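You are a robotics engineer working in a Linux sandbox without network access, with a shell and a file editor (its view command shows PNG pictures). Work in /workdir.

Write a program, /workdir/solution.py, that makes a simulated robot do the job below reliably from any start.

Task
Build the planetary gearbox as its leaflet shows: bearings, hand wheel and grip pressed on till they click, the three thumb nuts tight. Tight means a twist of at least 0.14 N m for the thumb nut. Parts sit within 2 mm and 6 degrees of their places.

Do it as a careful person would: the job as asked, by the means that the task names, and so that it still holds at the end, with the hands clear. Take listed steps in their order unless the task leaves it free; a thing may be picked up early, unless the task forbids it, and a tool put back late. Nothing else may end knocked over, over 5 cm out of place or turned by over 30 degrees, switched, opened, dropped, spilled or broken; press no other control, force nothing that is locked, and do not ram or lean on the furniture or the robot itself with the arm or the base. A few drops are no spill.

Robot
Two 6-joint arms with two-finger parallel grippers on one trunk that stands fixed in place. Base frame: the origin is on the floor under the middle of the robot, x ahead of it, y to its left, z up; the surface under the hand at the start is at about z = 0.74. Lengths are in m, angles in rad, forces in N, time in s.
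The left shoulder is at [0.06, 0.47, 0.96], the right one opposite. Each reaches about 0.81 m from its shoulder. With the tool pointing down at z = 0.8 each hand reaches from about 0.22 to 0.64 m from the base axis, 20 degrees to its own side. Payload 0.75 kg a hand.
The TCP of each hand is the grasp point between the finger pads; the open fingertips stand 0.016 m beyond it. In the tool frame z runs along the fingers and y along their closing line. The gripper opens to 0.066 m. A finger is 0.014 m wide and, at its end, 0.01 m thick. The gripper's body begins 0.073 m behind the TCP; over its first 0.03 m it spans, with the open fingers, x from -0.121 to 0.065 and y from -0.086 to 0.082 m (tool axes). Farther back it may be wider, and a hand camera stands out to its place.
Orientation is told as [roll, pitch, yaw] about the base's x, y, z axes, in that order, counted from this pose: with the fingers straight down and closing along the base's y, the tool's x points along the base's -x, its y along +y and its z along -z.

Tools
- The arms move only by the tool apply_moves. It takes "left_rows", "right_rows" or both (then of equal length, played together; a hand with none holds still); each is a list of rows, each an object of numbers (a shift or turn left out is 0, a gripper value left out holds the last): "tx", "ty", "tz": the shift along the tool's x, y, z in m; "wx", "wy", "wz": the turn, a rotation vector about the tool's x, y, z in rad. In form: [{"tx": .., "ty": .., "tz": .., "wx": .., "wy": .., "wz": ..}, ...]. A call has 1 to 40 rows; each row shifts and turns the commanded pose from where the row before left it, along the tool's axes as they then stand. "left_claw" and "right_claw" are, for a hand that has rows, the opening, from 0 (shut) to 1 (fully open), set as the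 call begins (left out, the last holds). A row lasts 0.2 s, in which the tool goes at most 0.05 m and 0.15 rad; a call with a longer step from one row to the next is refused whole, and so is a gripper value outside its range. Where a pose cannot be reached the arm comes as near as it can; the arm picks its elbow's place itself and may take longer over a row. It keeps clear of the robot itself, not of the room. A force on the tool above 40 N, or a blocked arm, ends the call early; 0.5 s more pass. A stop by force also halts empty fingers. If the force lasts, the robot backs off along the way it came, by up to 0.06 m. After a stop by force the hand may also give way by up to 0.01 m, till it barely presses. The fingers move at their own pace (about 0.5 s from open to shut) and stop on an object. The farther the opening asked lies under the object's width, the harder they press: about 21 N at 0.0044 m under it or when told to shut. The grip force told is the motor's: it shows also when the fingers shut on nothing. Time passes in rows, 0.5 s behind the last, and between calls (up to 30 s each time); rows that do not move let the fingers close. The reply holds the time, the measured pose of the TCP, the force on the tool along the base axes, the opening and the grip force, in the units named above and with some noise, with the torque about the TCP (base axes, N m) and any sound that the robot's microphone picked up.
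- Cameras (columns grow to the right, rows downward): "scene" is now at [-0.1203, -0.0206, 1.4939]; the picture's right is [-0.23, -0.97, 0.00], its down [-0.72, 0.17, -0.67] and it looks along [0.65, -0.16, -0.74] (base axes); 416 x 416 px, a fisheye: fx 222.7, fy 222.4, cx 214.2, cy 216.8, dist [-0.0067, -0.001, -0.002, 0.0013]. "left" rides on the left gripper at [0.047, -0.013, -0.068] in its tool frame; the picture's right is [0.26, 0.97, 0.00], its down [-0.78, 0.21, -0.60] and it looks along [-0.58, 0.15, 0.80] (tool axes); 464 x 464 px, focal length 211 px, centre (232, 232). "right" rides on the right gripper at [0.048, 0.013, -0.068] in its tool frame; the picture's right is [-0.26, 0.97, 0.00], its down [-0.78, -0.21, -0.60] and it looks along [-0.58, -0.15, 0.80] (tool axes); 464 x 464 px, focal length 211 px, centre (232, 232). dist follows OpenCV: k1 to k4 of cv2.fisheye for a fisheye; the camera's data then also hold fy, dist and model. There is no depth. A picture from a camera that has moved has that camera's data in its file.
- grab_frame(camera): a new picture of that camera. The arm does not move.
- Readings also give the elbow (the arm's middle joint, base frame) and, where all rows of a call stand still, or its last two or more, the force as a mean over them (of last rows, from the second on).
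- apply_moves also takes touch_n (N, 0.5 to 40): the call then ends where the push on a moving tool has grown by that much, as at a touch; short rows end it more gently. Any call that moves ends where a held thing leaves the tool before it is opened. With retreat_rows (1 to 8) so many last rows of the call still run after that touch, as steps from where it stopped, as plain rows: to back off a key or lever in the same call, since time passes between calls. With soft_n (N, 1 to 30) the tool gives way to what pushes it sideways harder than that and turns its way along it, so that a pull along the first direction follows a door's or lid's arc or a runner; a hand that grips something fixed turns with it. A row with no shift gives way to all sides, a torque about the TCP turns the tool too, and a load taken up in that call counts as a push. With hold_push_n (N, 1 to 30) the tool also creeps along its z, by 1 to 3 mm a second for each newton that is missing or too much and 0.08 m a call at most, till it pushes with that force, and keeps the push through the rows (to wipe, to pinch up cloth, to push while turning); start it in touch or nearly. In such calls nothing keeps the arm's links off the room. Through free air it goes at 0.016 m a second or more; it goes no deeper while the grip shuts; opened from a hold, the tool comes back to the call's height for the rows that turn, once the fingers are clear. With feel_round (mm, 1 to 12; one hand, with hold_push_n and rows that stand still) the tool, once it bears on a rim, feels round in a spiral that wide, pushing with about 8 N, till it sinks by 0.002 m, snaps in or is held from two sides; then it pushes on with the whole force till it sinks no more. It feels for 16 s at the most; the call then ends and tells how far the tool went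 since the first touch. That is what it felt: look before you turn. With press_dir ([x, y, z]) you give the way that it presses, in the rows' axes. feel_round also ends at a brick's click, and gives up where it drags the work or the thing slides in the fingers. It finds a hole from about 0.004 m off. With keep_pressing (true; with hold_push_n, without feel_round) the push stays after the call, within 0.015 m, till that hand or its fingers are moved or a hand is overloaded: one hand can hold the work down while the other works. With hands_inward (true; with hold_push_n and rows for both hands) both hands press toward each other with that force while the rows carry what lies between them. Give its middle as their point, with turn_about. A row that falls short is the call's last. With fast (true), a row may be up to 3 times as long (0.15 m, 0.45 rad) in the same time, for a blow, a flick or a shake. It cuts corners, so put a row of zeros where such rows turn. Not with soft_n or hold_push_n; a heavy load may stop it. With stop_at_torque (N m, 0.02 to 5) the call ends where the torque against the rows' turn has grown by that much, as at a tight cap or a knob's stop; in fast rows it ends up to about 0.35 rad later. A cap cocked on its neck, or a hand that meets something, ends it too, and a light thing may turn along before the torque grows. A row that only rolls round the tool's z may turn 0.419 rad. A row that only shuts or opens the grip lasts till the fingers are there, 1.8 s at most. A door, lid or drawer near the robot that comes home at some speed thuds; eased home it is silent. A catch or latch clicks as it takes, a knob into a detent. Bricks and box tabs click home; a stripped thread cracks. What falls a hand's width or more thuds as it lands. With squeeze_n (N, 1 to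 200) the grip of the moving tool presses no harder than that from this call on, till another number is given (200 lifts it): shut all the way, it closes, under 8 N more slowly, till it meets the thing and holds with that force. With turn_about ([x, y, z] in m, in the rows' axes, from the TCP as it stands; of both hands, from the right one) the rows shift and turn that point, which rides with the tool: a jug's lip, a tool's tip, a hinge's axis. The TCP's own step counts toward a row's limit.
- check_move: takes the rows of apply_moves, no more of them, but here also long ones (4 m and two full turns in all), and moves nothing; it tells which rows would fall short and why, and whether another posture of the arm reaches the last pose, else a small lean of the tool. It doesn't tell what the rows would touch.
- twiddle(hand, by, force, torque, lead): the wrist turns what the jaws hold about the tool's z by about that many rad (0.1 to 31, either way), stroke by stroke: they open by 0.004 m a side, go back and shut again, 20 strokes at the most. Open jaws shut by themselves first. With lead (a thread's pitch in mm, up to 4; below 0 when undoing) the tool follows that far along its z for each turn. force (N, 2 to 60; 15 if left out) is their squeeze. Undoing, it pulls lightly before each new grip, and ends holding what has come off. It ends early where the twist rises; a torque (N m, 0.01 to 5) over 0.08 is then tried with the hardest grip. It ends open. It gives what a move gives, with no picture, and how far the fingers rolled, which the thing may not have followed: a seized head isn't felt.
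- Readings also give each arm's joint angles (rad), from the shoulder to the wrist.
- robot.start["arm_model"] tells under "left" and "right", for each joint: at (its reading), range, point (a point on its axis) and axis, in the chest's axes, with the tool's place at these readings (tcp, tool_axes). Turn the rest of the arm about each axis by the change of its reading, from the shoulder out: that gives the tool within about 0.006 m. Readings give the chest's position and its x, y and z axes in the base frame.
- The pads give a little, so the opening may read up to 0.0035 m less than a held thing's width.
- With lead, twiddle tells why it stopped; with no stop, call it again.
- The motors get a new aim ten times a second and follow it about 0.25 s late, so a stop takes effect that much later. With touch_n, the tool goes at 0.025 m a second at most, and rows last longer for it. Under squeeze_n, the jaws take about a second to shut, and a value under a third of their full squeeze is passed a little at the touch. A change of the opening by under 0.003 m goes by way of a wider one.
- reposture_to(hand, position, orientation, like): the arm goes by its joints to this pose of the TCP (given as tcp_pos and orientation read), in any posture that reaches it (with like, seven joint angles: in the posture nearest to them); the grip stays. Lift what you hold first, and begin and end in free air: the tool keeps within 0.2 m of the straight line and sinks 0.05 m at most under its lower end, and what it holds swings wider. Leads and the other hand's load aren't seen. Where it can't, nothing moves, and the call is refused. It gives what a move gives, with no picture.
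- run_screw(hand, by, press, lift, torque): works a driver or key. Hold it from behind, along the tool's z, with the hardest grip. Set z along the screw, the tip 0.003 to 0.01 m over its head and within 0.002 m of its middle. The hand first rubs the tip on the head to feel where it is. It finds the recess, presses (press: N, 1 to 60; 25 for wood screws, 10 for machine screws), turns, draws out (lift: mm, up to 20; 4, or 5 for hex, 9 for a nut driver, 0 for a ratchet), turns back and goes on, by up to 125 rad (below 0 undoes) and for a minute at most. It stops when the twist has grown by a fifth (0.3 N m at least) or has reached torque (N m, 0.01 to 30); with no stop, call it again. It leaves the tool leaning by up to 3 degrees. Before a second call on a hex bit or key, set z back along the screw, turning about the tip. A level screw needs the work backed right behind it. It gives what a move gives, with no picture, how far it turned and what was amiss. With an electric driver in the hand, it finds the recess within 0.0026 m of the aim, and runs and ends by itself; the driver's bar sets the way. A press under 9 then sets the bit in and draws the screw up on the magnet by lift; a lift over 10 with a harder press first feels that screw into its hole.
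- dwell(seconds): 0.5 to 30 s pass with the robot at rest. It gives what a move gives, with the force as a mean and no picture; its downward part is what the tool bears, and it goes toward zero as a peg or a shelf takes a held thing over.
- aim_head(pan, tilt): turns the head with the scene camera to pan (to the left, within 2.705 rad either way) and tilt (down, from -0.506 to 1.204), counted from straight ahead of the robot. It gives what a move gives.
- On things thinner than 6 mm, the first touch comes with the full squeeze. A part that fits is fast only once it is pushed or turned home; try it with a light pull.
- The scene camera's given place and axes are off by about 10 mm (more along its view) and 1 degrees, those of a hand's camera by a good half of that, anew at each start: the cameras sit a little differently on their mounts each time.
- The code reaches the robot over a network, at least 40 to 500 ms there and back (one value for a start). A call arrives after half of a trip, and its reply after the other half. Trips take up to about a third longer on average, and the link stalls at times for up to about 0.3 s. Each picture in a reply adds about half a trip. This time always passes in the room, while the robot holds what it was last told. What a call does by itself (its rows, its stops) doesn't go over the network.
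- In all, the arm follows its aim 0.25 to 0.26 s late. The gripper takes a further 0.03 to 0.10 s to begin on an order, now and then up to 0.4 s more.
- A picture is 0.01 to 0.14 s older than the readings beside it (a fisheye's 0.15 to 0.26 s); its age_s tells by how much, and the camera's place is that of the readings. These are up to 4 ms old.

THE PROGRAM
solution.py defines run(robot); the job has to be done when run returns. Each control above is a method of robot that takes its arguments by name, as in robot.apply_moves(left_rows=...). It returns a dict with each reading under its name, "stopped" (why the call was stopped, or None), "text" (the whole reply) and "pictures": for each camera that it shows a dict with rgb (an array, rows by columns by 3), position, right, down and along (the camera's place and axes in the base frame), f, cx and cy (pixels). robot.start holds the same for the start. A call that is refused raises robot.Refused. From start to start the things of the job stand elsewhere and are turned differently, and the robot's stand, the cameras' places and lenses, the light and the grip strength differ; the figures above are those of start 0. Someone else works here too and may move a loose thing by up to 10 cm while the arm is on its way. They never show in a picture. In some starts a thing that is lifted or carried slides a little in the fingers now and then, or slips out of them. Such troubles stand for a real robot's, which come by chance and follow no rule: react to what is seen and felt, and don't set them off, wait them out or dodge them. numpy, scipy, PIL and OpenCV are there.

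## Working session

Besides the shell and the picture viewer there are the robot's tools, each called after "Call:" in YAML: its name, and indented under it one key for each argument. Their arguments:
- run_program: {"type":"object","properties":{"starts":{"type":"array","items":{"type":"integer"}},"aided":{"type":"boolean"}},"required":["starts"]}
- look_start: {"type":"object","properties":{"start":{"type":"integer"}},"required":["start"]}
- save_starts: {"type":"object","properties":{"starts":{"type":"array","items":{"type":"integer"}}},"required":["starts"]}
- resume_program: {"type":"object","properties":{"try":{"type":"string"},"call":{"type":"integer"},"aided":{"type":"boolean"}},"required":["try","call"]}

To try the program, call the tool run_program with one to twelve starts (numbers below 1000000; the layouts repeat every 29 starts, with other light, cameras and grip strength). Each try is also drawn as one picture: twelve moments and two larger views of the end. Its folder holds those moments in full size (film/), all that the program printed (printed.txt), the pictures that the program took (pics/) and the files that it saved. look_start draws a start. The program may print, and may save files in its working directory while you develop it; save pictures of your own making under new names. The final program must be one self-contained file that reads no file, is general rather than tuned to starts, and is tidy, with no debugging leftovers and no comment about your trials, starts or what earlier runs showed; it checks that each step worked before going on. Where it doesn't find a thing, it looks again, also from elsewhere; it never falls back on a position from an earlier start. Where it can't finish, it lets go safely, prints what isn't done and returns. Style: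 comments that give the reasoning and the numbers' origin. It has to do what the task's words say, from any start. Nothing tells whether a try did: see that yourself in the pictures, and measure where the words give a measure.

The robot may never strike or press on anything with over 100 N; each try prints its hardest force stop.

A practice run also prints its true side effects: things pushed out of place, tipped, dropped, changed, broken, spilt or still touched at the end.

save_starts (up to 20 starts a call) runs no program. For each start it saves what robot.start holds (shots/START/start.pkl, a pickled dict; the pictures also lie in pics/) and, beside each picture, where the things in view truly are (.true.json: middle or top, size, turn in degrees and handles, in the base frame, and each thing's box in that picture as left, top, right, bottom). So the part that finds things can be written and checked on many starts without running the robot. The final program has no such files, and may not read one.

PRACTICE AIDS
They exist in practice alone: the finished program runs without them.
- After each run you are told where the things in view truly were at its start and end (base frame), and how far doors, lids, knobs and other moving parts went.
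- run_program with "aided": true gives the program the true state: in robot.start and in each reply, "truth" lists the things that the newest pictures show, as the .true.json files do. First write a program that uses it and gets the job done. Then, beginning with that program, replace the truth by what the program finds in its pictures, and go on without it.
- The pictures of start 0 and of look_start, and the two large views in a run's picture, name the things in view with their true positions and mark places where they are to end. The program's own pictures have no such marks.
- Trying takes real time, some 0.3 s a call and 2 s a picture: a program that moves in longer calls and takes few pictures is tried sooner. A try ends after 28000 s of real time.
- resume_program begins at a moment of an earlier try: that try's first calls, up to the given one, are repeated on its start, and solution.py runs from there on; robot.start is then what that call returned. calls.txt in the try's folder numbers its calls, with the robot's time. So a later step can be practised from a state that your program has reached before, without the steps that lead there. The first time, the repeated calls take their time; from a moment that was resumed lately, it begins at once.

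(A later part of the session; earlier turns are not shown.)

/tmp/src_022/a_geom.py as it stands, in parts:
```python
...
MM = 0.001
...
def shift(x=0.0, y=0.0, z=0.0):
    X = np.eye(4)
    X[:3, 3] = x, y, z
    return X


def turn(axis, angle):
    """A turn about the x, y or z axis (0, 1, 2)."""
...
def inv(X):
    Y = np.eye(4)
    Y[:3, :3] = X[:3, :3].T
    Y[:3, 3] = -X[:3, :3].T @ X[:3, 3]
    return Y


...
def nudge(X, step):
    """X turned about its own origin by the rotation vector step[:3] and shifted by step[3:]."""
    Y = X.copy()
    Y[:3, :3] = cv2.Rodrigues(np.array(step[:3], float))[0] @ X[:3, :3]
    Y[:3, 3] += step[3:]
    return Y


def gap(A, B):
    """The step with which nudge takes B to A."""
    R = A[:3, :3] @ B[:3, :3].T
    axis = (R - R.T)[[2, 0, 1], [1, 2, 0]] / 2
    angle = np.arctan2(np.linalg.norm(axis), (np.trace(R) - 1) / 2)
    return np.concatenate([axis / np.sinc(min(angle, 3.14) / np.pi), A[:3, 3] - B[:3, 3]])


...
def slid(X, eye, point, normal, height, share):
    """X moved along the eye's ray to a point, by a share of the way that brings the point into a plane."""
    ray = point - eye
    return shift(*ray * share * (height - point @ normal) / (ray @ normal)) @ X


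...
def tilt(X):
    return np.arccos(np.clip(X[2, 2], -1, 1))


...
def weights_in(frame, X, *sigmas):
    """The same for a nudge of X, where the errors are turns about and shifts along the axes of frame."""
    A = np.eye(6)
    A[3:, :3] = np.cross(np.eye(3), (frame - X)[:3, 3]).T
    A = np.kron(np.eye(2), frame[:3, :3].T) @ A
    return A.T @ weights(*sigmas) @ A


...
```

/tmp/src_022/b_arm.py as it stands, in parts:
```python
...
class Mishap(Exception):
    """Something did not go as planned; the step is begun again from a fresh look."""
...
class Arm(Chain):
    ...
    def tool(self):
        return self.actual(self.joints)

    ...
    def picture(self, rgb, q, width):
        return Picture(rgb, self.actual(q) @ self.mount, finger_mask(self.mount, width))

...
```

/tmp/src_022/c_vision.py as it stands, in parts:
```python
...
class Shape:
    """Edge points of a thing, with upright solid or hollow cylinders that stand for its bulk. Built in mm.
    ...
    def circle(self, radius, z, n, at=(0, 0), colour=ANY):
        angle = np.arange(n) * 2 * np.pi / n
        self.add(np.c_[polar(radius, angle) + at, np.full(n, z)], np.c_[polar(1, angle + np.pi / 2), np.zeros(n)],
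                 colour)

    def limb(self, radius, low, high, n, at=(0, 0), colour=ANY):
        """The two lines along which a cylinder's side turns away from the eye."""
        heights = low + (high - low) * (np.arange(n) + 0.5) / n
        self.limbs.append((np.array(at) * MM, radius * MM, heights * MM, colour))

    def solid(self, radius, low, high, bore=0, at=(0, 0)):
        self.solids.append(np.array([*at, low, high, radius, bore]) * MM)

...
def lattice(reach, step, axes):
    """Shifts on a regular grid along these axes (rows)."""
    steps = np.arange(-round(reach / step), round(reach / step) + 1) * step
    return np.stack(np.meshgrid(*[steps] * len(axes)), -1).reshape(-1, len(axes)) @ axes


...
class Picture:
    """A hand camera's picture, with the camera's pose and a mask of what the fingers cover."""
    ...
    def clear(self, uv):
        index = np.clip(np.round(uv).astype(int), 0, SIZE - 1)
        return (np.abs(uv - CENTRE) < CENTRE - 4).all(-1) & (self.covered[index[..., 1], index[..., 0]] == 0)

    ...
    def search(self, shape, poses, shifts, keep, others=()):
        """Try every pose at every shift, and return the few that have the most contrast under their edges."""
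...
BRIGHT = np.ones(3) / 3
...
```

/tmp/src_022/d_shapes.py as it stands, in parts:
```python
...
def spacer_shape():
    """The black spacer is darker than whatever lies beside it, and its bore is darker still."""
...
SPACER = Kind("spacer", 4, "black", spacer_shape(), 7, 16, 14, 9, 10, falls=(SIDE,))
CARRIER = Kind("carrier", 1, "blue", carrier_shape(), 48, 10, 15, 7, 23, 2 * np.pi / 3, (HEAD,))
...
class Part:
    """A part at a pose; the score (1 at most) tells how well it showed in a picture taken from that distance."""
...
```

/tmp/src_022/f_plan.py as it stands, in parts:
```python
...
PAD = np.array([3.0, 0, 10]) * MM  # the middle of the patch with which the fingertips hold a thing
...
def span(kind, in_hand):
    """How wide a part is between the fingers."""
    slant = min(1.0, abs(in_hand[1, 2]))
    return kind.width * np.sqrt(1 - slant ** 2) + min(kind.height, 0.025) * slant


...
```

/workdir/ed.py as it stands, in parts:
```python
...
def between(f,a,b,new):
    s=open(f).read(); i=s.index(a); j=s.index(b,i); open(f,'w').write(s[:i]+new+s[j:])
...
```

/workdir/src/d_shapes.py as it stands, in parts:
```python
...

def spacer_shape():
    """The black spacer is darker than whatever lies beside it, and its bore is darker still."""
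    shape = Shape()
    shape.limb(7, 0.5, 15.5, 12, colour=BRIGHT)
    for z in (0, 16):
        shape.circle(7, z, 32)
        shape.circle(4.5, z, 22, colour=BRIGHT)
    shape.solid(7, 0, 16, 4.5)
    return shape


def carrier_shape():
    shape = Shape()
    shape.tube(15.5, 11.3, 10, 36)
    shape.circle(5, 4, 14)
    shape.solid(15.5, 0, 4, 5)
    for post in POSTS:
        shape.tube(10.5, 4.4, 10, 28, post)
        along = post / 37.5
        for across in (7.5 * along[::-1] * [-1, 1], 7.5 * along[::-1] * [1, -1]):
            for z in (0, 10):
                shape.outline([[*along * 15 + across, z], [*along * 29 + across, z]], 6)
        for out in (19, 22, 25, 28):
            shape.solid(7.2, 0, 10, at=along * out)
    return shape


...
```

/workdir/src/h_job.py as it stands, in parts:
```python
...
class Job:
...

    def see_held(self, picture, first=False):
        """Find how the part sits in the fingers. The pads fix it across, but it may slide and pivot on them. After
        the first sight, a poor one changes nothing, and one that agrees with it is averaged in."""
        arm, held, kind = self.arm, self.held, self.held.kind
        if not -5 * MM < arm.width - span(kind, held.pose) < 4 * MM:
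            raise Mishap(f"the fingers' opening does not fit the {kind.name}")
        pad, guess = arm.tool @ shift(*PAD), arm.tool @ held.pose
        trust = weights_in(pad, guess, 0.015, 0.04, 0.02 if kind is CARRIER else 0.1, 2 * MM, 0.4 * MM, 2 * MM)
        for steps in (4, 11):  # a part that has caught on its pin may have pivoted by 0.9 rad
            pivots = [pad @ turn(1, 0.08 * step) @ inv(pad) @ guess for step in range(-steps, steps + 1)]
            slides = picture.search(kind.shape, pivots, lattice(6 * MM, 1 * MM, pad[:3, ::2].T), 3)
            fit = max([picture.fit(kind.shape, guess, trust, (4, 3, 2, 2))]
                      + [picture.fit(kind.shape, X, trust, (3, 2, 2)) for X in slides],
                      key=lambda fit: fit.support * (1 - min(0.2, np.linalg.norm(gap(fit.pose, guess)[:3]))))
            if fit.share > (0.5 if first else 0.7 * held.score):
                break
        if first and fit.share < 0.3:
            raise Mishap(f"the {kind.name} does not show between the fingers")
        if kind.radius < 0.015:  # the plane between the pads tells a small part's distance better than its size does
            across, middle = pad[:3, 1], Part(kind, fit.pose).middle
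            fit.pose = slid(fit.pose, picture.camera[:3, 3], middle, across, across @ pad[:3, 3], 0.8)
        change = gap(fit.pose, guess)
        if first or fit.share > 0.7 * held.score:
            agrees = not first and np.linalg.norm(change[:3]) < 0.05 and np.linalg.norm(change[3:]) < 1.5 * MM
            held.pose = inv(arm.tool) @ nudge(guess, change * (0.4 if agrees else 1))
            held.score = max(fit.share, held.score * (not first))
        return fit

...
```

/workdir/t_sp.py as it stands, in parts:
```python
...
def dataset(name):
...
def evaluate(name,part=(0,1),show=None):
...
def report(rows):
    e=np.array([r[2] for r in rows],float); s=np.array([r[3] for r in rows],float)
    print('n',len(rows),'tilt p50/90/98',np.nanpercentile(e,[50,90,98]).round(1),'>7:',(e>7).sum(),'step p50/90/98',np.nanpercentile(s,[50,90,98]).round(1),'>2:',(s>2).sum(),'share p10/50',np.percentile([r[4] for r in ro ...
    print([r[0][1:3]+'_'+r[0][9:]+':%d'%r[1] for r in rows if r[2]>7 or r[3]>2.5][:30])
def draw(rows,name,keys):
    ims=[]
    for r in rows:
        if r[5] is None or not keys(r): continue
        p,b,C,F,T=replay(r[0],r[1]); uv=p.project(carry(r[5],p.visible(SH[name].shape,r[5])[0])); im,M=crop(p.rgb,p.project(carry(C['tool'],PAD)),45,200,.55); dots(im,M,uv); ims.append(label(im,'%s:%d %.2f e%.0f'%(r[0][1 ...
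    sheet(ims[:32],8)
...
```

```bash
cd /workdir; cat ed.py dev.py t_sp.py D.py t_c.py; ls; ls runs 2>/dev/null | tail -30
```

```text
def sub(f,a,b):
    s=open(f).read(); assert s.count(a)==1,(f,a,s.count(a)); open(f,'w').write(s.replace(a,b))
def between(f,a,b,new):
    s=open(f).read(); i=s.index(a); j=s.index(b,i); open(f,'w').write(s[:i]+new+s[j:])
A,B,C,D,E,F,G,H=['/workdir/src/'+x for x in('a_geom.py','b_arm.py','c_vision.py','d_shapes.py','e_calib.py','f_plan.py','g_find.py','h_job.py')]
import glob,pickle,os,time,traceback
exec(''.join(open(f).read() for f in sorted(glob.glob('/workdir/src/*.py'))))
np.set_printoptions(precision=2,suppress=True,linewidth=220)
"""held-part test set from logged runs: t_sp.py kind  -> tilt error and in-hand scatter"""
from D import *
import re,sys,dev
SH={k.name:k for k in KINDS}
def dataset(name):
    f=f'/tmp/held_{name.replace(" ","")}.pkl'
    if os.path.exists(f): return pickle.load(open(f,'rb'))
    G=[]
    for path in sorted(glob.glob('runs/02[12]_start*/out.txt')):
        d=path.split('/')[1]; ctx=pickle.load(open(f'runs/{d}/ctx.pkl','rb')); fits,trace=pickle.load(open(f'runs/{d}/fits.pkl','rb')); touched=False
        for l in open(path):
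            if 'passes > False' in l: touched=True
            m=re.search(r'^\s*(\d+).*see_held > \[.*?\] t([\d.]+) f(-?[\d.]+) sh([\d.]+) (w?)(.*)',l)
            if not m or int(m[1]) not in ctx: continue
            n=int(m[1]); C=ctx[n]
            if not C['held'] or C['held'][0]!=name: continue
            t=re.search(r' f(-?\d+) y-?\d+ t(\d+)\)',m[6])
            if m[5]: G.append([]); touched=False
            if not G: continue
            G[-1].append(dict(d=d,n=n,file=pic_file(d,n,trace),C={k:C[k] for k in('camera','mount','tool','width','held','base','fitted')},t=t and min(int(t[2]),180-int(t[2])),f=t and int(t[1]),touched=touched))
    pickle.dump(G,open(f,'wb')); return G
class Stub: pass
def evaluate(name,part=(0,1),show=None):
    rows=[]; kind=SH[name]
    for g in dataset(name)[part[0]::part[1]]:
        j=Job.__new__(Job); j.arm=Stub(); j.held=Part(kind,g[0]['C']['held'][1]); j.bench=Bench(); feet=[]
        if g[0]['f'] is not None and g[0]['f']<15: continue
        for i,s in enumerate(g):
            C=s['C']; j.arm.tool,j.arm.width=C['tool'],C['width']; j.bench.base=C['base']; j.held.touched=s['touched']
            p=Picture(cv2.imread(s['file'])[...,::-1].copy(),C['camera'],finger_mask(C['mount'],C['width']))
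            try: fit=j.see_held(p,i==0)
            except Mishap as e: rows.append((s['d'],s['n'],99,99,0,None,i)); break
            if i==0: j.held.pose=righted(kind,j.held.pose)
            t=np.degrees(tilt(C['tool']@j.held.pose)); t=min(t,180-t); feet.append(j.held.pose[:3,3])
            rows.append((s['d'],s['n'],abs(t-s['t']) if s['t'] is not None else np.nan,np.linalg.norm(feet[-1]-feet[-2])*1e3 if i and not s['touched'] else np.nan,fit.share,C['tool']@j.held.pose,i))
    return rows
def report(rows):
    e=np.array([r[2] for r in rows],float); s=np.array([r[3] for r in rows],float)
    print('n',len(rows),'tilt p50/90/98',np.nanpercentile(e,[50,90,98]).round(1),'>7:',(e>7).sum(),'step p50/90/98',np.nanpercentile(s,[50,90,98]).round(1),'>2:',(s>2).sum(),'share p10/50',np.percentile([r[4] for r in rows],[10,50]).round(2))
    print([r[0][1:3]+'_'+r[0][9:]+':%d'%r[1] for r in rows if r[2]>7 or r[3]>2.5][:30])
def draw(rows,name,keys):
    ims=[]
    for r in rows:
        if r[5] is None or not keys(r): continue
        p,b,C,F,T=replay(r[0],r[1]); uv=p.project(carry(r[5],p.visible(SH[name].shape,r[5])[0])); im,M=crop(p.rgb,p.project(carry(C['tool'],PAD)),45,200,.55); dots(im,M,uv); ims.append(label(im,'%s:%d %.2f e%.0f'%(r[0][1:3]+'_'+r[0][9:],r[1],r[4],r[2])))
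    sheet(ims[:32],8)
if __name__=='__main__':
    from multiprocessing import Pool
    name=sys.argv[1]; dataset(name)
    with Pool(2) as P: rows=sum(P.starmap(evaluate,[(name,(0,2)),(name,(1,2))]),[])
    report(rows); pickle.dump(rows,open('/tmp/rows.pkl','wb')); draw(rows,name,lambda r:r[2]>6 or r[3]>2)
from exp2 import *
class Fake:
    def __init__(s,side,c): 
        s.a=Arm.__new__(Arm); Chain.__init__(s.a,side); s.a.side=side; s.a.offsets,s.a.sag,s.a.mount=c
def load(n,run='019'):
    shots,trace,T,cal=pickle.load(open(f'/workdir/runs/{run}_start{n}/log.pkl','rb')); A={k:Fake(k,c).a for k,c in zip(('left','right'),cal)}
    for s in shots: s['arm']=A[s['side']]; s['pic']=lambda s=s:s['arm'].picture(s['rgb'],s['q'],s['width'])
    return shots,T,A
NS=[1,3,4,5,6,9,10,12,14,15,17,19]
def sheet(ims,cols,name='a'):
    ims=list(ims)
    while len(ims)%cols: ims.append(ims[0]*0)
    cv2.imwrite(f'/workdir/v/{name}.png',np.vstack([np.hstack(ims[r:r+cols]) for r in range(0,len(ims),cols)])[...,::-1])
def crop(rgb,uv,h,S,gam=.8):
    M=np.array([[S/2/h,0,S/2-.5-uv[0]*S/2/h],[0,S/2/h,S/2-.5-uv[1]*S/2/h]]); return cv2.warpAffine((255*(rgb/255.)**gam).astype(np.uint8),M,(S,S),flags=cv2.INTER_CUBIC),M
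def dots(im,M,uv,c=(0,255,0)):
    for u,v in np.atleast_2d(uv)@M[:,:2].T+M[:,2]:
        if abs(u)<3000 and abs(v)<3000: cv2.circle(im,(int(u*16),int(v*16)),10,c,-1,16,4)
def label(im,t): im=np.ascontiguousarray(im[::-1,::-1]); cv2.putText(im,t,(2,11),0,.4,(0,255,255),1); return im

_P={}
def pic_file(d,n,trace):
    if d not in _P: _P[d]=dict(zip([i+1 for i,t in enumerate(trace) if t[0]=='grab_frame'],sorted((f for f in glob.glob(f'runs/{d}/pics/*.png') if '/000_' not in f),key=lambda f:int(f.split('/')[-1].split('_')[0]))))
    return _P[d][n]
def replay(d,n,cache={}):
    """the picture of call n, and a bench as it then was"""
    if d not in cache: cache[d]=pickle.load(open(f'runs/{d}/fits.pkl','rb')),pickle.load(open(f'runs/{d}/ctx.pkl','rb'))
    (fits,trace),ctx=cache[d]; C=ctx[n]; SH={k.name:k for k in KINDS}; b=Bench(); b.base=C['base']; b.lay_out(C['mat'])
    for nm,X in C['fitted']: b.add(Part(SH[nm],X))
    b.loose=[Part(SH[nm],X,s) for nm,X,s in C['loose']]
    p=Picture(cv2.imread(pic_file(d,n,trace))[...,::-1].copy(),C['camera'],finger_mask(C['mount'],C['width']))
    return p,b,C,[f for f in fits if f[0][0]==n],trace[n-1][2].get('truth')
from rp import *
import sys
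d='022_start17'; job,R,picture,order,later=calibrated(d)
p,b,C,f,T=replay(d,1096); job.bench=b; job.arm=job.arms[1]
b.clutter[:]=False
part=Part(CARRIER,b.grounded(CARRIER,f[0][4],p)); print(part.pose[:3,3],np.degrees(heading(part.pose[:,0])),'mat',b.mat[:2,3],[(q.kind.name[:5],q.pose[:2,3].round(2),round(q.score,2)) for q in b.loose])
b.remove(part); b.loose.append(part)
for pitch in (.4,.5,.6,.7,.8,.85):
    for arm in job.arms:
        g=b.grasps(arm,part,pitch,True)
        n=[arm.reaches(hand_pose(pt,yaw,pitch)@shift(*-PAD)) for pt,yaw,a in handles(part)]
        print(pitch,arm.side,sum(n),[round(x[0],2) for x in g[:3]])
arm=job.arms[1]
for pt,yaw,a in handles(part):
    X=hand_pose(pt,yaw,.7)@shift(*-PAD)
    if np.linalg.norm(X[:3,3]-X[:3,2]*.2-arm.shoulder)<.606: print(pt.round(3),round(wrap(yaw),2),a,arm.inverse(X).round(2),arm.works(X),round(b.room(X,.029,part)*1e3,1))
D.py
__pycache__
an1.py
an2.py
an3.py
an4.py
an5.py
an6.py
an7.py
basefit.py
basefit2.py
basep.npy
both.sh
cal019.pkl
crop.py
d2.py
d3.py
d4.py
d5.py
data.py
dev.py
dims.py
ed.py
ev.py
exp.py
exp2.py
fing.npz
fing.py
fing2.py
fing3.py
harness.py
kin.py
kinfit.py
lg.py
lib0.py
lib1.py
mock0.py
mock1.py
mock2.py
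mock3.py
mont.py
ov.py
ov2.py
ovb.py
ovl.py
pics
plot.py
prof.py
rp.py
runs
shots
shots_view.py
shp.py
sol018.py
solution.py
src
start0
t1.py
t2.py
t3.py
t_b.py
t_base.py
t_bear.py
t_c.py
t_far.py
t_h.py
t_l.py
t_l2.py
t_loc.py
t_lv.py
t_n.py
t_p.py
t_post.py
t_reach.py
t_reg.py
t_ring.py
t_sp.py
t_spot.py
t_sun.py
t_sun2.py
t_tamp.py
t_v.py
t_yaw.py
t_yaw2.py
teeth_old.txt
tile.py
tomo.py
tr.py
tt.py
v
020_start4
020_start5
020_start9
021_start1
021_start10
021_start12
021_start14
021_start15
021_start17
021_start19
021_start3
021_start4
021_start5
021_start6
021_start9
022_start10
022_start12
022_start15
022_start17
022_start3
022_start31
022_start36
022_start37
022_start40
022_start42
022_start45
022_start47
023_start0
023_start1
023_start2
```

```bash
cd /workdir; cat t_n.py lg.py
```

```text
"""trace of a tighten: t_n.py RUN_startN a-b ; tool position relative to the post as the program believes"""
from D import *
import sys
d=sys.argv[1]; fits,tr=pickle.load(open(f'runs/{d}/fits.pkl','rb')); ctx=pickle.load(open(f'runs/{d}/ctx.pkl','rb'))
from rp import calibrated
job=calibrated(d)[0]
for ab in sys.argv[2:]:
    a,b=map(int,ab.split('-'))
    C=ctx[min(k for k in ctx if k>=a)]; side=C['side']; arm=[x for x in job.arms if x.side==side][0]
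    posts=carry(C['base'],np.c_[POSTS*MM,np.zeros(3)])
    for n in range(a,b+1):
        name,k,r=tr[n-1]
        if name=='grab_frame': continue
        X=arm.actual(arm.inverse(reading(r,side))); P=X[:3,3]+X[:3,2]*.0095
        post=posts[np.argmin(np.linalg.norm(posts[:,:2]-P[:2],axis=1))]
        print(n,{x[-7:]:round(y,2) for x,y in k.items() if x not in('position','orientation','like','press_dir','hand','turn_about')},np.round((P-post)[:2]*1e3,1),'z%.1f'%((X[2,3]-MAT)*1e3),'ln%.3f'%lean(X),'q5 %.2f'%arm.inverse(reading(r,side))[5],'F',r[side+'_ft_force'],'T',r[side+'_ft_torque'][2],'w%.1f'%(r[side+'_grip_width']*1e3),(r['stopped'] or '')[:60])
"""compact view of a run's log: lg.py RUN_startN [from-to]"""
import sys,re
a,b=(map(int,sys.argv[2].split('-')) if len(sys.argv)>2 else (0,1e9))
full=len(sys.argv)>3
for l in open(f'runs/{sys.argv[1]}/out.txt'):
    l=l.rstrip(); m=re.match(r'\s*(\d+)\s+([\d.]+)\s+(.*)',l)
    if not m: print(l[:150]); continue
    n=int(m[1]); t=m[3]
    if not a<=n<=b: continue
    sh=re.search(r'sh([\d.]+)',t); sh=float(sh[1]) if sh else 1
    tt=re.search(r' t(\d+)\)',t); tt=int(tt[1]) if tt else 0
    if not full:
        if t.startswith(('see_loose','see_base','locate')) and sh>.5: continue
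        if t.startswith('see_held') and sh>.55 and tt<6 : continue
        if t.startswith('take_b'): t=t[:150]
    t=t.replace('=========== ','= ').replace('the force on the tool passed its limit','FORCE').replace("it sank and bears again, or is held from two sides ['the ",'sank ').replace(' tool went since the first touch','').replace(' > ',' ')
    t=re.sub(r'  cpu.*','  t%d'%float(m[2]),t); t=re.sub(r' +',' ',t)
    print(n,t[:150])
```

```bash
cd /workdir; diff -r src /tmp/src_022 && echo same; time python3 t_sp.py spacer
```

```text
same
n 294 tilt p50/90/98 [ 1.6 13.1 41. ] >7: 55 step p50/90/98 [0.3 3.3 8.7] >2: 36 share p10/50 [0.51 0.72]
['22_15:527', '22_15:531', '22_15:536', '22_15:541', '22_15:546', '22_15:548', '22_17:522', '22_17:527', '22_17:533', '22_17:635', '22_17:639', '22_17:789', '22_17:793', '22_17:889', '22_17:893', '22_17:935', '22_17:939', '22_17:1021', '22_3:533', '22_31:629', '22_36:1248', '22_36:1264', '22_40:668', '22_40:754', '22_42:496', '22_42:500', '22_42:1065', '22_45:423', '22_45:428', '22_47:610']
real	0m29.400s
user	0m41.737s
sys	0m3.023s
```

View /workdir/v/a.png

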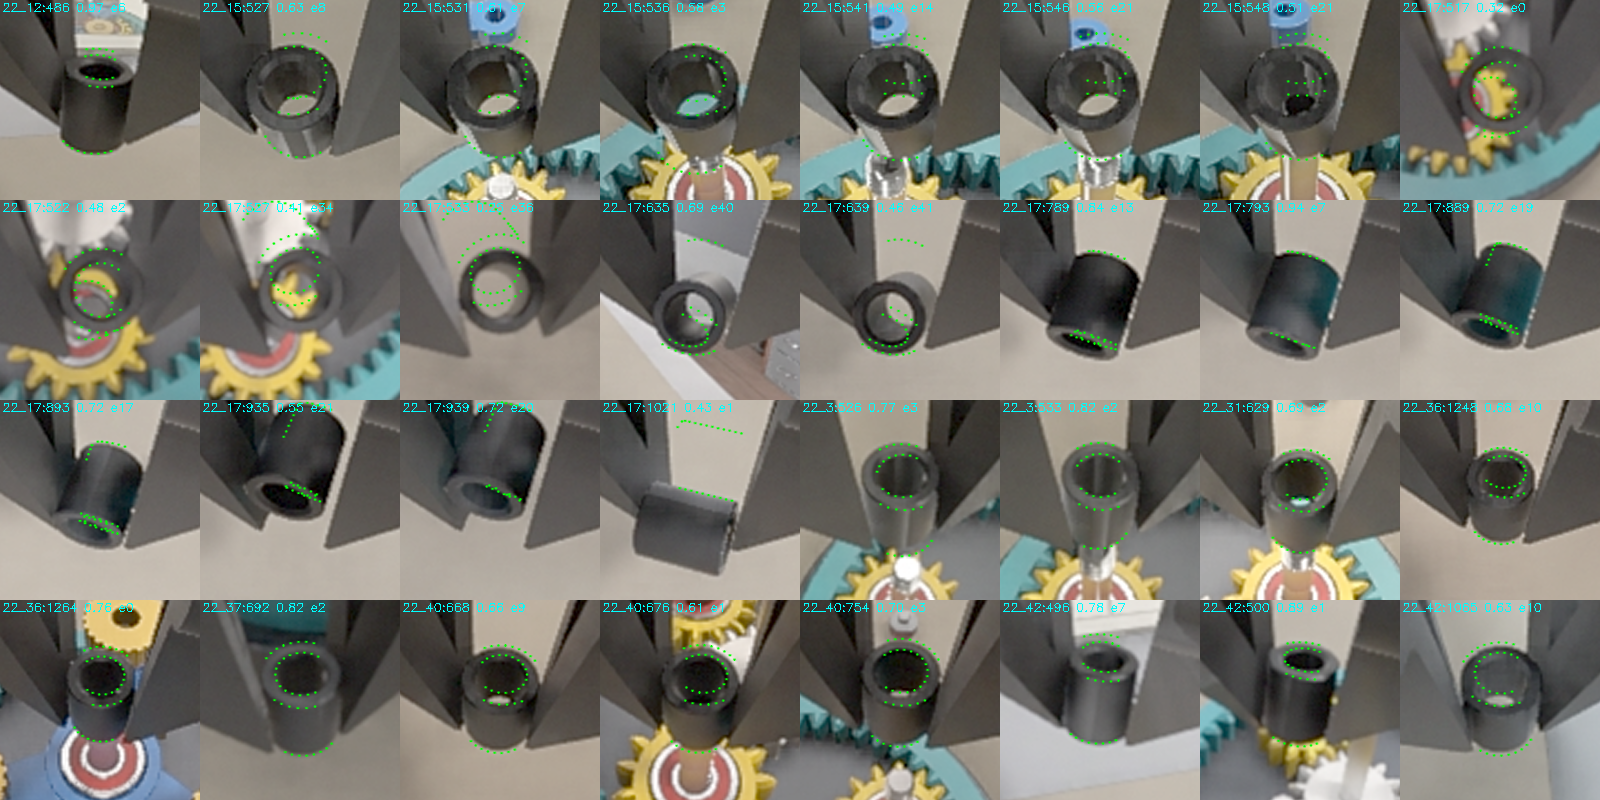

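```bash
cd /workdir; cat > t_pr.py <<'E'
from t_sp import *
for name in ('spacer','grip','sun gear','ball bearing','planet gear','thumb nut','carrier','hand wheel'):
    e=[];et=[]
    for g in dataset(name):
        H=g[0]['C']['held'][1]
        if g[0]['f'] is not None and g[0]['f']<15: continue
        for s in g:
            if s['t'] is None: continue
            t=np.degrees(tilt(s['C']['tool']@H)); t=min(t,180-t)
            (et if s['touched'] else e).append((abs(t-s['t']),s['d'][1:3]+'_'+s['d'][9:],s['n']))
    print(name,len(e),np.percentile([x[0] for x in e],[50,90,98]).round(1),[(round(x[0]),*x[1:]) for x in e if x[0]>4][:14],'| touched',len(et),np.percentile([x[0] for x in et] or [0],[50,90,98]).round(1))
E
python3 t_pr.py
```

```text
spacer 260 [0.5 1.3 2.7] [(4, '22_17', 743), (4, '22_17', 747), (5, '22_17', 770)] | touched 34 [0.4 1.1 2.3]
grip 63 [0.9 2.2 4.1] [(4, '22_45', 1321), (4, '22_45', 1329), (4, '22_45', 1341)] | touched 0 [0. 0. 0.]
sun gear 79 [0.5 1.5 3.1] [] | touched 22 [3.9 4.9 5.8]
ball bearing 284 [0.4 1.2 7.1] [(4, '21_15', 537), (34, '21_4', 415), (28, '21_5', 241), (6, '21_9', 368), (11, '22_10', 343), (9, '22_10', 348), (11, '22_10', 354), (4, '22_10', 382), (4, '22_10', 397), (9, '22_17', 297), (6, '22_37', 456)] | touched 50 [ 5.7 19.3 22. ]
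planet gear 380 [0.8 2.3 6.8] [(8, '21_15', 424), (7, '21_15', 428), (17, '21_4', 158), (4, '21_6', 141), (4, '21_6', 142), (6, '21_6', 170), (5, '22_10', 184), (9, '22_10', 188), (5, '22_15', 298), (6, '22_15', 300), (5, '22_3', 183), (6, '22_3', 191), (6, '22_3', 193), (6, '22_3', 195)] | touched 39 [ 8.3 14.3 15. ]
thumb nut 138 [0.7 2.5 5.9] [(9, '21_14', 305), (5, '21_14', 309), (9, '21_14', 313), (9, '21_14', 315), (4, '22_3', 912), (4, '22_3', 915), (5, '22_37', 894)] | touched 0 [0. 0. 0.]
carrier 53 [0.6 1.2 3.5] [(4, '22_37', 809)] | touched 23 [1.  1.1 1.2]
hand wheel 3 [0.2 0.2 0.2] [] | touched 0 [0. 0. 0.]
```

```bash
cd /workdir; cat > t_sp2.py <<'E'
from t_sp import *
import dev
from multiprocessing import Pool
def shape_v(v):
    s=Shape(); s.limb(7,0.5,15.5,12,colour=BRIGHT)
    for z in (0,16):
        s.circle(7,z,32); s.circle(v.get('r',4.5),z,22,colour=BRIGHT if v.get('pol',1) else ANY)
    s.solid(7,0,16,v.get('r',4.5)-v.get('shr',0)); return s
V={}
def see_held(self,picture,first=False):
    arm,held,kind=self.arm,self.held,self.held.kind
    if V.get('nomask') and kind.radius<.01: picture.covered=picture.covered*0
    pad,guess=arm.tool@shift(*PAD),arm.tool@held.pose
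    trust=weights_in(pad,guess,0.015,V.get('sway',.04) if not held.touched else .04,0.02 if kind is CARRIER else 0.1,2*MM,0.4*MM,2*MM)
    for steps in ((4,11) if held.touched else V.get('steps',(4,11))):
        pivots=[pad@turn(1,0.08*step)@inv(pad)@guess for step in range(-steps,steps+1)]
        slides=picture.search(kind.shape,pivots,lattice(6*MM,1*MM,pad[:3,::2].T),3)
        fit=max([picture.fit(kind.shape,guess,trust,(4,3,2,2))]+[picture.fit(kind.shape,X,trust,(3,2,2)) for X in slides],
                key=lambda fit: fit.support*(1-min(V.get('cap',.2),V.get('pen',1)*np.linalg.norm(gap(fit.pose,guess)[:3])+V.get('pt',0)*np.linalg.norm(gap(fit.pose,guess)[3:]))))
        if fit.share>(0.5 if first else 0.7*held.score): break
    if first and fit.share<0.3: raise Mishap('x')
    if kind.radius<0.015:
        across,middle=pad[:3,1],Part(kind,fit.pose).middle
        fit.pose=slid(fit.pose,picture.camera[:3,3],middle,across,across@pad[:3,3],0.8)
    change=gap(fit.pose,guess)
    if first or fit.share>0.7*held.score:
        agrees=not first and np.linalg.norm(change[:3])<0.05 and np.linalg.norm(change[3:])<1.5*MM
        held.pose=inv(arm.tool)@nudge(guess,change*(0.4 if agrees else 1)); held.score=max(fit.share,held.score*(not first))
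    return fit
Job.see_held=see_held
def one(a):
    name,v=a; V.clear(); V.update(v); SPACER.shape=shape_v(v); return evaluate(name)
if __name__=='__main__':
    name=sys.argv[1]; vs=eval(sys.argv[2])
    with Pool(2) as P:
        for v,rows in zip(vs,P.imap(one,[(name,v) for v in vs])): print(v); report(rows)
    draw(rows,name,lambda r:r[2]>6 or r[3]>1.5)
E
time python3 t_sp2.py spacer "[dict(steps=(0,),sway=.012),dict(steps=(0,),sway=.012,nomask=1),dict(steps=(0,),sway=.012,pol=0),dict(steps=(0,),sway=.012,pol=0,nomask=1),dict(steps=(0,),sway=.012,pol=0,nomask=1,r=4.2),dict(steps=(0,),sway=.012,nomask=1,pol=0,r=4.35,pt=30)]" | cut -c1-330
```

```text
{'steps': (0,), 'sway': 0.012}
n 294 tilt p50/90/98 [0.7 2.  4.9] >7: 4 step p50/90/98 [0.2 2.3 5.4] >2: 27 share p10/50 [0.44 0.72]
['22_15:536', '22_15:546', '22_17:457', '22_17:471', '22_17:475', '22_17:481', '22_17:522', '22_17:527', '22_17:665', '22_17:1021', '22_17:1044', '22_3:526', '22_3:531', '22_36:1194', '22_36:1220', '22_36:1273', '22_40:647', '22_40:672', '22_40:674', '22_40:704', '22_40:754']
{'steps': (0,), 'sway': 0.012, 'nomask': 1}
n 294 tilt p50/90/98 [0.8 2.1 3.6] >7: 0 step p50/90/98 [0.2 0.9 7.8] >2: 13 share p10/50 [0.46 0.61]
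['22_17:517', '22_17:665', '22_17:842', '22_17:915', '22_17:1021', '22_36:1194', '22_36:1209', '22_36:1214', '22_36:1220']
{'steps': (0,), 'sway': 0.012, 'pol': 0}
n 293 tilt p50/90/98 [0.7 1.7 3.4] >7: 2 step p50/90/98 [0.2 1.9 6.5] >2: 18 share p10/50 [0.66 0.77]
['22_17:935', '22_17:1021', '22_3:590', '22_31:577', '22_40:647', '22_40:674', '22_40:676', '22_47:610', '22_47:612', '22_47:617', '22_47:628']
{'steps': (0,), 'sway': 0.012, 'pol': 0, 'nomask': 1}
n 294 tilt p50/90/98 [0.8 1.9 2.5] >7: 0 step p50/90/98 [0.2 0.5 1.8] >2: 4 share p10/50 [0.56 0.64]
['22_17:1021', '22_40:674']
{'steps': (0,), 'sway': 0.012, 'pol': 0, 'nomask': 1, 'r': 4.2}
n 294 tilt p50/90/98 [1.  2.1 3. ] >7: 0 step p50/90/98 [0.2 0.5 2.1] >2: 6 share p10/50 [0.56 0.66]
['22_17:939', '22_17:1021', '22_3:592']
{'steps': (0,), 'sway': 0.012, 'nomask': 1, 'pol': 0, 'r': 4.35, 'pt': 30}
n 294 tilt p50/90/98 [0.9 2.  2.8] >7: 0 step p50/90/98 [0.2 0.5 2.2] >2: 6 share p10/50 [0.56 0.67]
['22_17:1021', '22_37:692']
real	0m58.780s
user	1m43.866s
sys	0m7.085s
```

```bash
cd /workdir; sed -i "s/if V.get('nomask') and kind.radius<.01:/if V.get('nomask'):/" t_sp2.py
for k in grip "ball bearing" "thumb nut"; do echo "== $k"; python3 t_sp2.py "$k" "[dict(),dict(nomask=1),dict(steps=(0,),sway=.015),dict(steps=(0,),sway=.015,nomask=1)]" | cut -c1-200; done
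```

```text
== grip
{}
n 96 tilt p50/90/98 [1.2 3.4 6.8] >7: 2 step p50/90/98 [0.3 1.9 4. ] >2: 7 share p10/50 [0.61 0.68]
['22_12:1187', '22_45:1325', '22_45:1378', '22_45:1479', '22_45:1506', '22_45:1508', '22_45:1594']
{'nomask': 1}
n 96 tilt p50/90/98 [ 1.7  6.1 31.2] >7: 6 step p50/90/98 [0.1 0.8 3. ] >2: 3 share p10/50 [0.57 0.66]
['22_45:1325', '22_45:1329', '22_45:1334', '22_45:1337', '22_45:1341', '22_45:1348']
{'steps': (0,), 'sway': 0.015}
n 96 tilt p50/90/98 [1.  2.2 3.7] >7: 0 step p50/90/98 [0.2 0.6 2.6] >2: 6 share p10/50 [0.6  0.68]
['22_45:1325', '22_45:1348']
{'steps': (0,), 'sway': 0.015, 'nomask': 1}
n 96 tilt p50/90/98 [0.7 4.6 7.5] >7: 4 step p50/90/98 [0.1 0.5 3.1] >2: 3 share p10/50 [0.55 0.65]
['22_45:1321', '22_45:1329', '22_45:1337', '22_45:1341']
== ball bearing
{}
n 334 tilt p50/90/98 [0.8 1.9 3.3] >7: 2 step p50/90/98 [0.1 0.3 2. ] >2: 5 share p10/50 [0.96 1.  ]
['21_15:537', '21_4:415', '21_5:241', '22_40:929', '22_42:327']
{'nomask': 1}
n 334 tilt p50/90/98 [0.7 1.8 2.5] >7: 2 step p50/90/98 [0.1 0.3 1.6] >2: 4 share p10/50 [0.97 1.  ]
['21_15:537', '21_4:415', '21_5:241', '22_15:444', '22_40:929', '22_42:327']
{'steps': (0,), 'sway': 0.015}
n 334 tilt p50/90/98 [0.6 1.7 4.6] >7: 4 step p50/90/98 [0.1 0.3 2.2] >2: 6 share p10/50 [0.94 1.  ]
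['21_15:537', '21_4:415', '21_5:241', '22_15:444', '22_17:297', '22_40:929', '22_42:327']
{'steps': (0,), 'sway': 0.015, 'nomask': 1}
n 334 tilt p50/90/98 [0.6 1.6 6.9] >7: 7 step p50/90/98 [0.1 0.2 0.6] >2: 3 share p10/50 [0.93 1.  ]
['21_15:537', '21_4:415', '21_5:241', '22_10:343', '22_10:348', '22_10:354', '22_17:297', '22_40:929', '22_42:327']
== thumb nut
{}
n 149 tilt p50/90/98 [1.2 2.2 3.8] >7: 0 step p50/90/98 [0.2 1.6 2.6] >2: 7 share p10/50 [0.64 0.76]
['21_14:309', '22_37:969', '22_37:971']
{'nomask': 1}
n 149 tilt p50/90/98 [0.9 1.9 3.4] >7: 1 step p50/90/98 [0.2 1.7 3.4] >2: 8 share p10/50 [0.62 0.7 ]
['21_1:174', '21_19:338', '22_31:778', '22_37:969']
{'steps': (0,), 'sway': 0.015}
n 149 tilt p50/90/98 [0.9 1.9 5.4] >7: 3 step p50/90/98 [0.2 0.6 2.1] >2: 3 share p10/50 [0.62 0.75]
['21_14:200', '21_14:305', '21_14:313', '21_14:315']
{'steps': (0,), 'sway': 0.015, 'nomask': 1}
n 149 tilt p50/90/98 [0.8 1.8 5.4] >7: 3 step p50/90/98 [0.2 1.2 2.7] >2: 5 share p10/50 [0.61 0.7 ]
['21_14:305', '21_14:313', '21_14:315', '21_19:338', '22_37:971', '22_37:975']
```

```bash
cd /workdir; for k in "planet gear" "sun gear" carrier; do echo "== $k"; python3 t_sp2.py "$k" "[dict(),dict(nomask=1),dict(steps=(0,),sway=.015),dict(steps=(0,),sway=.015,nomask=1)]" | cut -c1-200; done
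```

```text
== planet gear
{}
n 419 tilt p50/90/98 [1.6 3.  3.9] >7: 3 step p50/90/98 [0.2 0.5 2. ] >2: 6 share p10/50 [0.62 0.8 ]
['21_15:424', '21_15:428', '21_4:158', '22_15:121', '22_15:264', '22_15:268', '22_37:195', '22_37:231', '22_42:119']
{'nomask': 1}
n 419 tilt p50/90/98 [1.5 3.  3.8] >7: 3 step p50/90/98 [0.2 0.5 1.6] >2: 5 share p10/50 [0.62 0.8 ]
['21_15:424', '21_15:428', '21_4:158', '22_15:121', '22_15:264', '22_15:268', '22_37:195', '22_37:231']
{'steps': (0,), 'sway': 0.015}
n 419 tilt p50/90/98 [1.5 2.7 3.8] >7: 4 step p50/90/98 [0.1 0.4 1.6] >2: 4 share p10/50 [0.61 0.79]
['21_12:213', '21_15:424', '21_15:428', '21_4:158', '22_15:121', '22_37:195', '22_37:231']
{'steps': (0,), 'sway': 0.015, 'nomask': 1}
n 418 tilt p50/90/98 [1.4 2.7 3.8] >7: 5 step p50/90/98 [0.1 0.3 1.3] >2: 5 share p10/50 [0.61 0.79]
['21_15:424', '21_15:428', '21_4:158', '22_15:121', '22_15:264', '22_37:195', '22_37:231']
== sun gear
{}
n 101 tilt p50/90/98 [1.3 5.3 8.5] >7: 5 step p50/90/98 [0.2 1.2 2.1] >2: 3 share p10/50 [0.81 0.9 ]
['22_31:91', '22_31:99', '22_31:101', '22_40:95', '22_40:97', '22_40:101']
{'nomask': 1}
n 101 tilt p50/90/98 [ 1.   5.6 10.6] >7: 7 step p50/90/98 [0.2 0.5 1.8] >2: 2 share p10/50 [0.58 0.72]
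['22_31:87', '22_31:91', '22_31:99', '22_31:101', '22_40:92', '22_40:109', '22_40:111', '22_40:113']
{'steps': (0,), 'sway': 0.015}
n 101 tilt p50/90/98 [0.7 5.  7.2] >7: 4 step p50/90/98 [0.2 0.5 3.4] >2: 3 share p10/50 [0.81 0.91]
['22_31:91', '22_31:93', '22_40:92', '22_40:101', '22_40:103', '22_40:111', '22_40:113']
{'steps': (0,), 'sway': 0.015, 'nomask': 1}
n 101 tilt p50/90/98 [0.7 3.8 5.3] >7: 0 step p50/90/98 [0.2 0.5 1.8] >2: 1 share p10/50 [0.59 0.72]
[]
== carrier
{}
n 76 tilt p50/90/98 [0.7 1.1 1.4] >7: 0 step p50/90/98 [0.2 0.5 2.4] >2: 2 share p10/50 [0.63 0.72]
[]
{'nomask': 1}
n 76 tilt p50/90/98 [0.6 1.6 1.8] >7: 0 step p50/90/98 [0.1 0.4 0.9] >2: 1 share p10/50 [0.33 0.36]
[]
{'steps': (0,), 'sway': 0.015}
n 76 tilt p50/90/98 [0.6 1.1 2.3] >7: 0 step p50/90/98 [0.1 0.5 2.5] >2: 2 share p10/50 [0.61 0.72]
['22_37:803']
{'steps': (0,), 'sway': 0.015, 'nomask': 1}
n 76 tilt p50/90/98 [0.5 1.8 2.3] >7: 0 step p50/90/98 [0.1 0.3 0.9] >2: 1 share p10/50 [0.33 0.36]
['22_37:803']
```

```bash
cd /workdir; cat > /tmp/e.py <<'E'
from ed import *
between(H,'    def see_held(self','        if first and fit.share < 0.3:','''    def see_held(self, picture, first=False):
        """Find how the part sits in the fingers. The pads fix it across, but it may slide and pivot on them. After
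        the first sight, a poor one changes nothing, and one that agrees with it is averaged in."""
        arm, held, kind = self.arm, self.held, self.held.kind
        if not -5 * MM < arm.width - span(kind, held.pose) < 4 * MM:
            raise Mishap(f"the fingers' opening does not fit the {kind.name}")
        if kind is SPACER:  # it stands in front of the fingers, and has few edges to spare
            picture = Picture(picture.rgb, picture.camera, 0 * picture.covered)
        pad, guess = arm.tool @ shift(*PAD), arm.tool @ held.pose
        faint = kind.colour in ("black", "white")  # the way it was taken tells its tilt better than a picture does
        for steps, sway in ((0, 0.012) if faint else (4, 0.04), (11, 0.04)):  # caught on a pin, it may pivot by 0.9 rad
            trust = weights_in(pad, guess, 0.015, sway, 0.02 if kind is CARRIER else 0.1, 2 * MM, 0.4 * MM, 2 * MM)
            pivots = [pad @ turn(1, 0.08 * step) @ inv(pad) @ guess for step in range(-steps, steps + 1)]
            slides = picture.search(kind.shape, pivots, lattice(6 * MM, 1 * MM, pad[:3, ::2].T), 3)
            fit = max([picture.fit(kind.shape, guess, trust, (4, 3, 2, 2))]
                      + [picture.fit(kind.shape, X, trust, (3, 2, 2)) for X in slides],
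                      key=lambda fit: fit.support * (1 - min(0.2, np.linalg.norm(gap(fit.pose, guess)[:3]))))
            if fit.share > (0.5 - 0.1 * faint if first else 0.7 * held.score):
                break
''')
between(D,'def spacer_shape','def carrier_shape','''def spacer_shape():
    """The black spacer is darker than whatever lies beside it."""
    shape = Shape()
    shape.limb(7, 0.5, 15.5, 12, colour=BRIGHT)
    for z in (0, 16):
        shape.circle(7, z, 32)
        shape.circle(4.5, z, 22)
    shape.solid(7, 0, 16, 4.5)
    return shape


''')
E
PYTHONPATH=. python3 /tmp/e.py; for k in spacer grip "sun gear"; do python3 t_sp.py "$k"; done; python3 t_sp.py spacer >/dev/null; cat t_loc.py | head -40
```

```text
n 294 tilt p50/90/98 [0.8 1.8 2.5] >7: 0 step p50/90/98 [0.2 0.5 1.8] >2: 4 share p10/50 [0.56 0.64]
['22_17:1021', '22_40:674']
n 96 tilt p50/90/98 [1.  2.1 4.3] >7: 0 step p50/90/98 [0.2 1.5 4. ] >2: 4 share p10/50 [0.59 0.67]
['22_36:1372', '22_45:1325', '22_45:1348', '22_45:1552']
n 101 tilt p50/90/98 [0.6 4.4 5.5] >7: 0 step p50/90/98 [0.2 0.5 2.2] >2: 2 share p10/50 [0.8 0.9]
['22_31:91']
from t_spot import *
for n in map(int,sys.argv[1:]):
    shots,P,T,b=setup(n); R=[]; t0=time.time()
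    for i,s in enumerate(shots):
        if not s['tag'].startswith('close'): continue
        p=s['pic'](); name=s['tag'][6:]; k=TK[name]; aim=carry(p.camera,SIGHT*.16)
        c=[t for t in (s['truth'] or [])+P if t['name']==name]; t=min(c,key=lambda t:round(np.linalg.norm(t['centre']-aim),2))
        v=Survey(p,b); F=[q for q in v.parts([k]) if np.linalg.norm(q.middle[:2]-t['centre'][:2])<.03]
        if not F: R.append((i,name,t,None,None)); continue
        q=max(F,key=lambda q:q.score); f=locate(p,q,b); R.append((i,name,t,q,f))
    pickle.dump([(i,nm,t,q and (q.pose,q.score),f and (f.pose,f.share,f.support)) for i,nm,t,q,f in R],open(f'/tmp/loc{n}.pkl','wb'))
    out=[]
    for i,nm,t,q,f in R:
        if q is None: out.append('%d %s NONE'%(i,nm[-6:])); continue
        k=TK[nm]; c=carry(f.pose,np.array([-.0094*0,0,t['size'][2]/2])); e=(c-t['centre'])*1e3; tl=np.degrees(tilt(f.pose)); tt=t['tilt']
        if k in(BEARING,SPACER): tl,tt=min(tl,180-tl),min(tt,180-tt)
        if abs(tl-tt)>6 or f.share<.6 or q.score<.5 or (np.linalg.norm(e[:2])>10 and k is not CARRIER): out.append('%d %s s%.2f f%.2f t%d/%d e%d'%(i,nm[-6:],q.score,f.share,tl,tt,np.linalg.norm(e[:2])))
    print(n,len(R),'t%.0f'%(time.time()-t0),out)
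```

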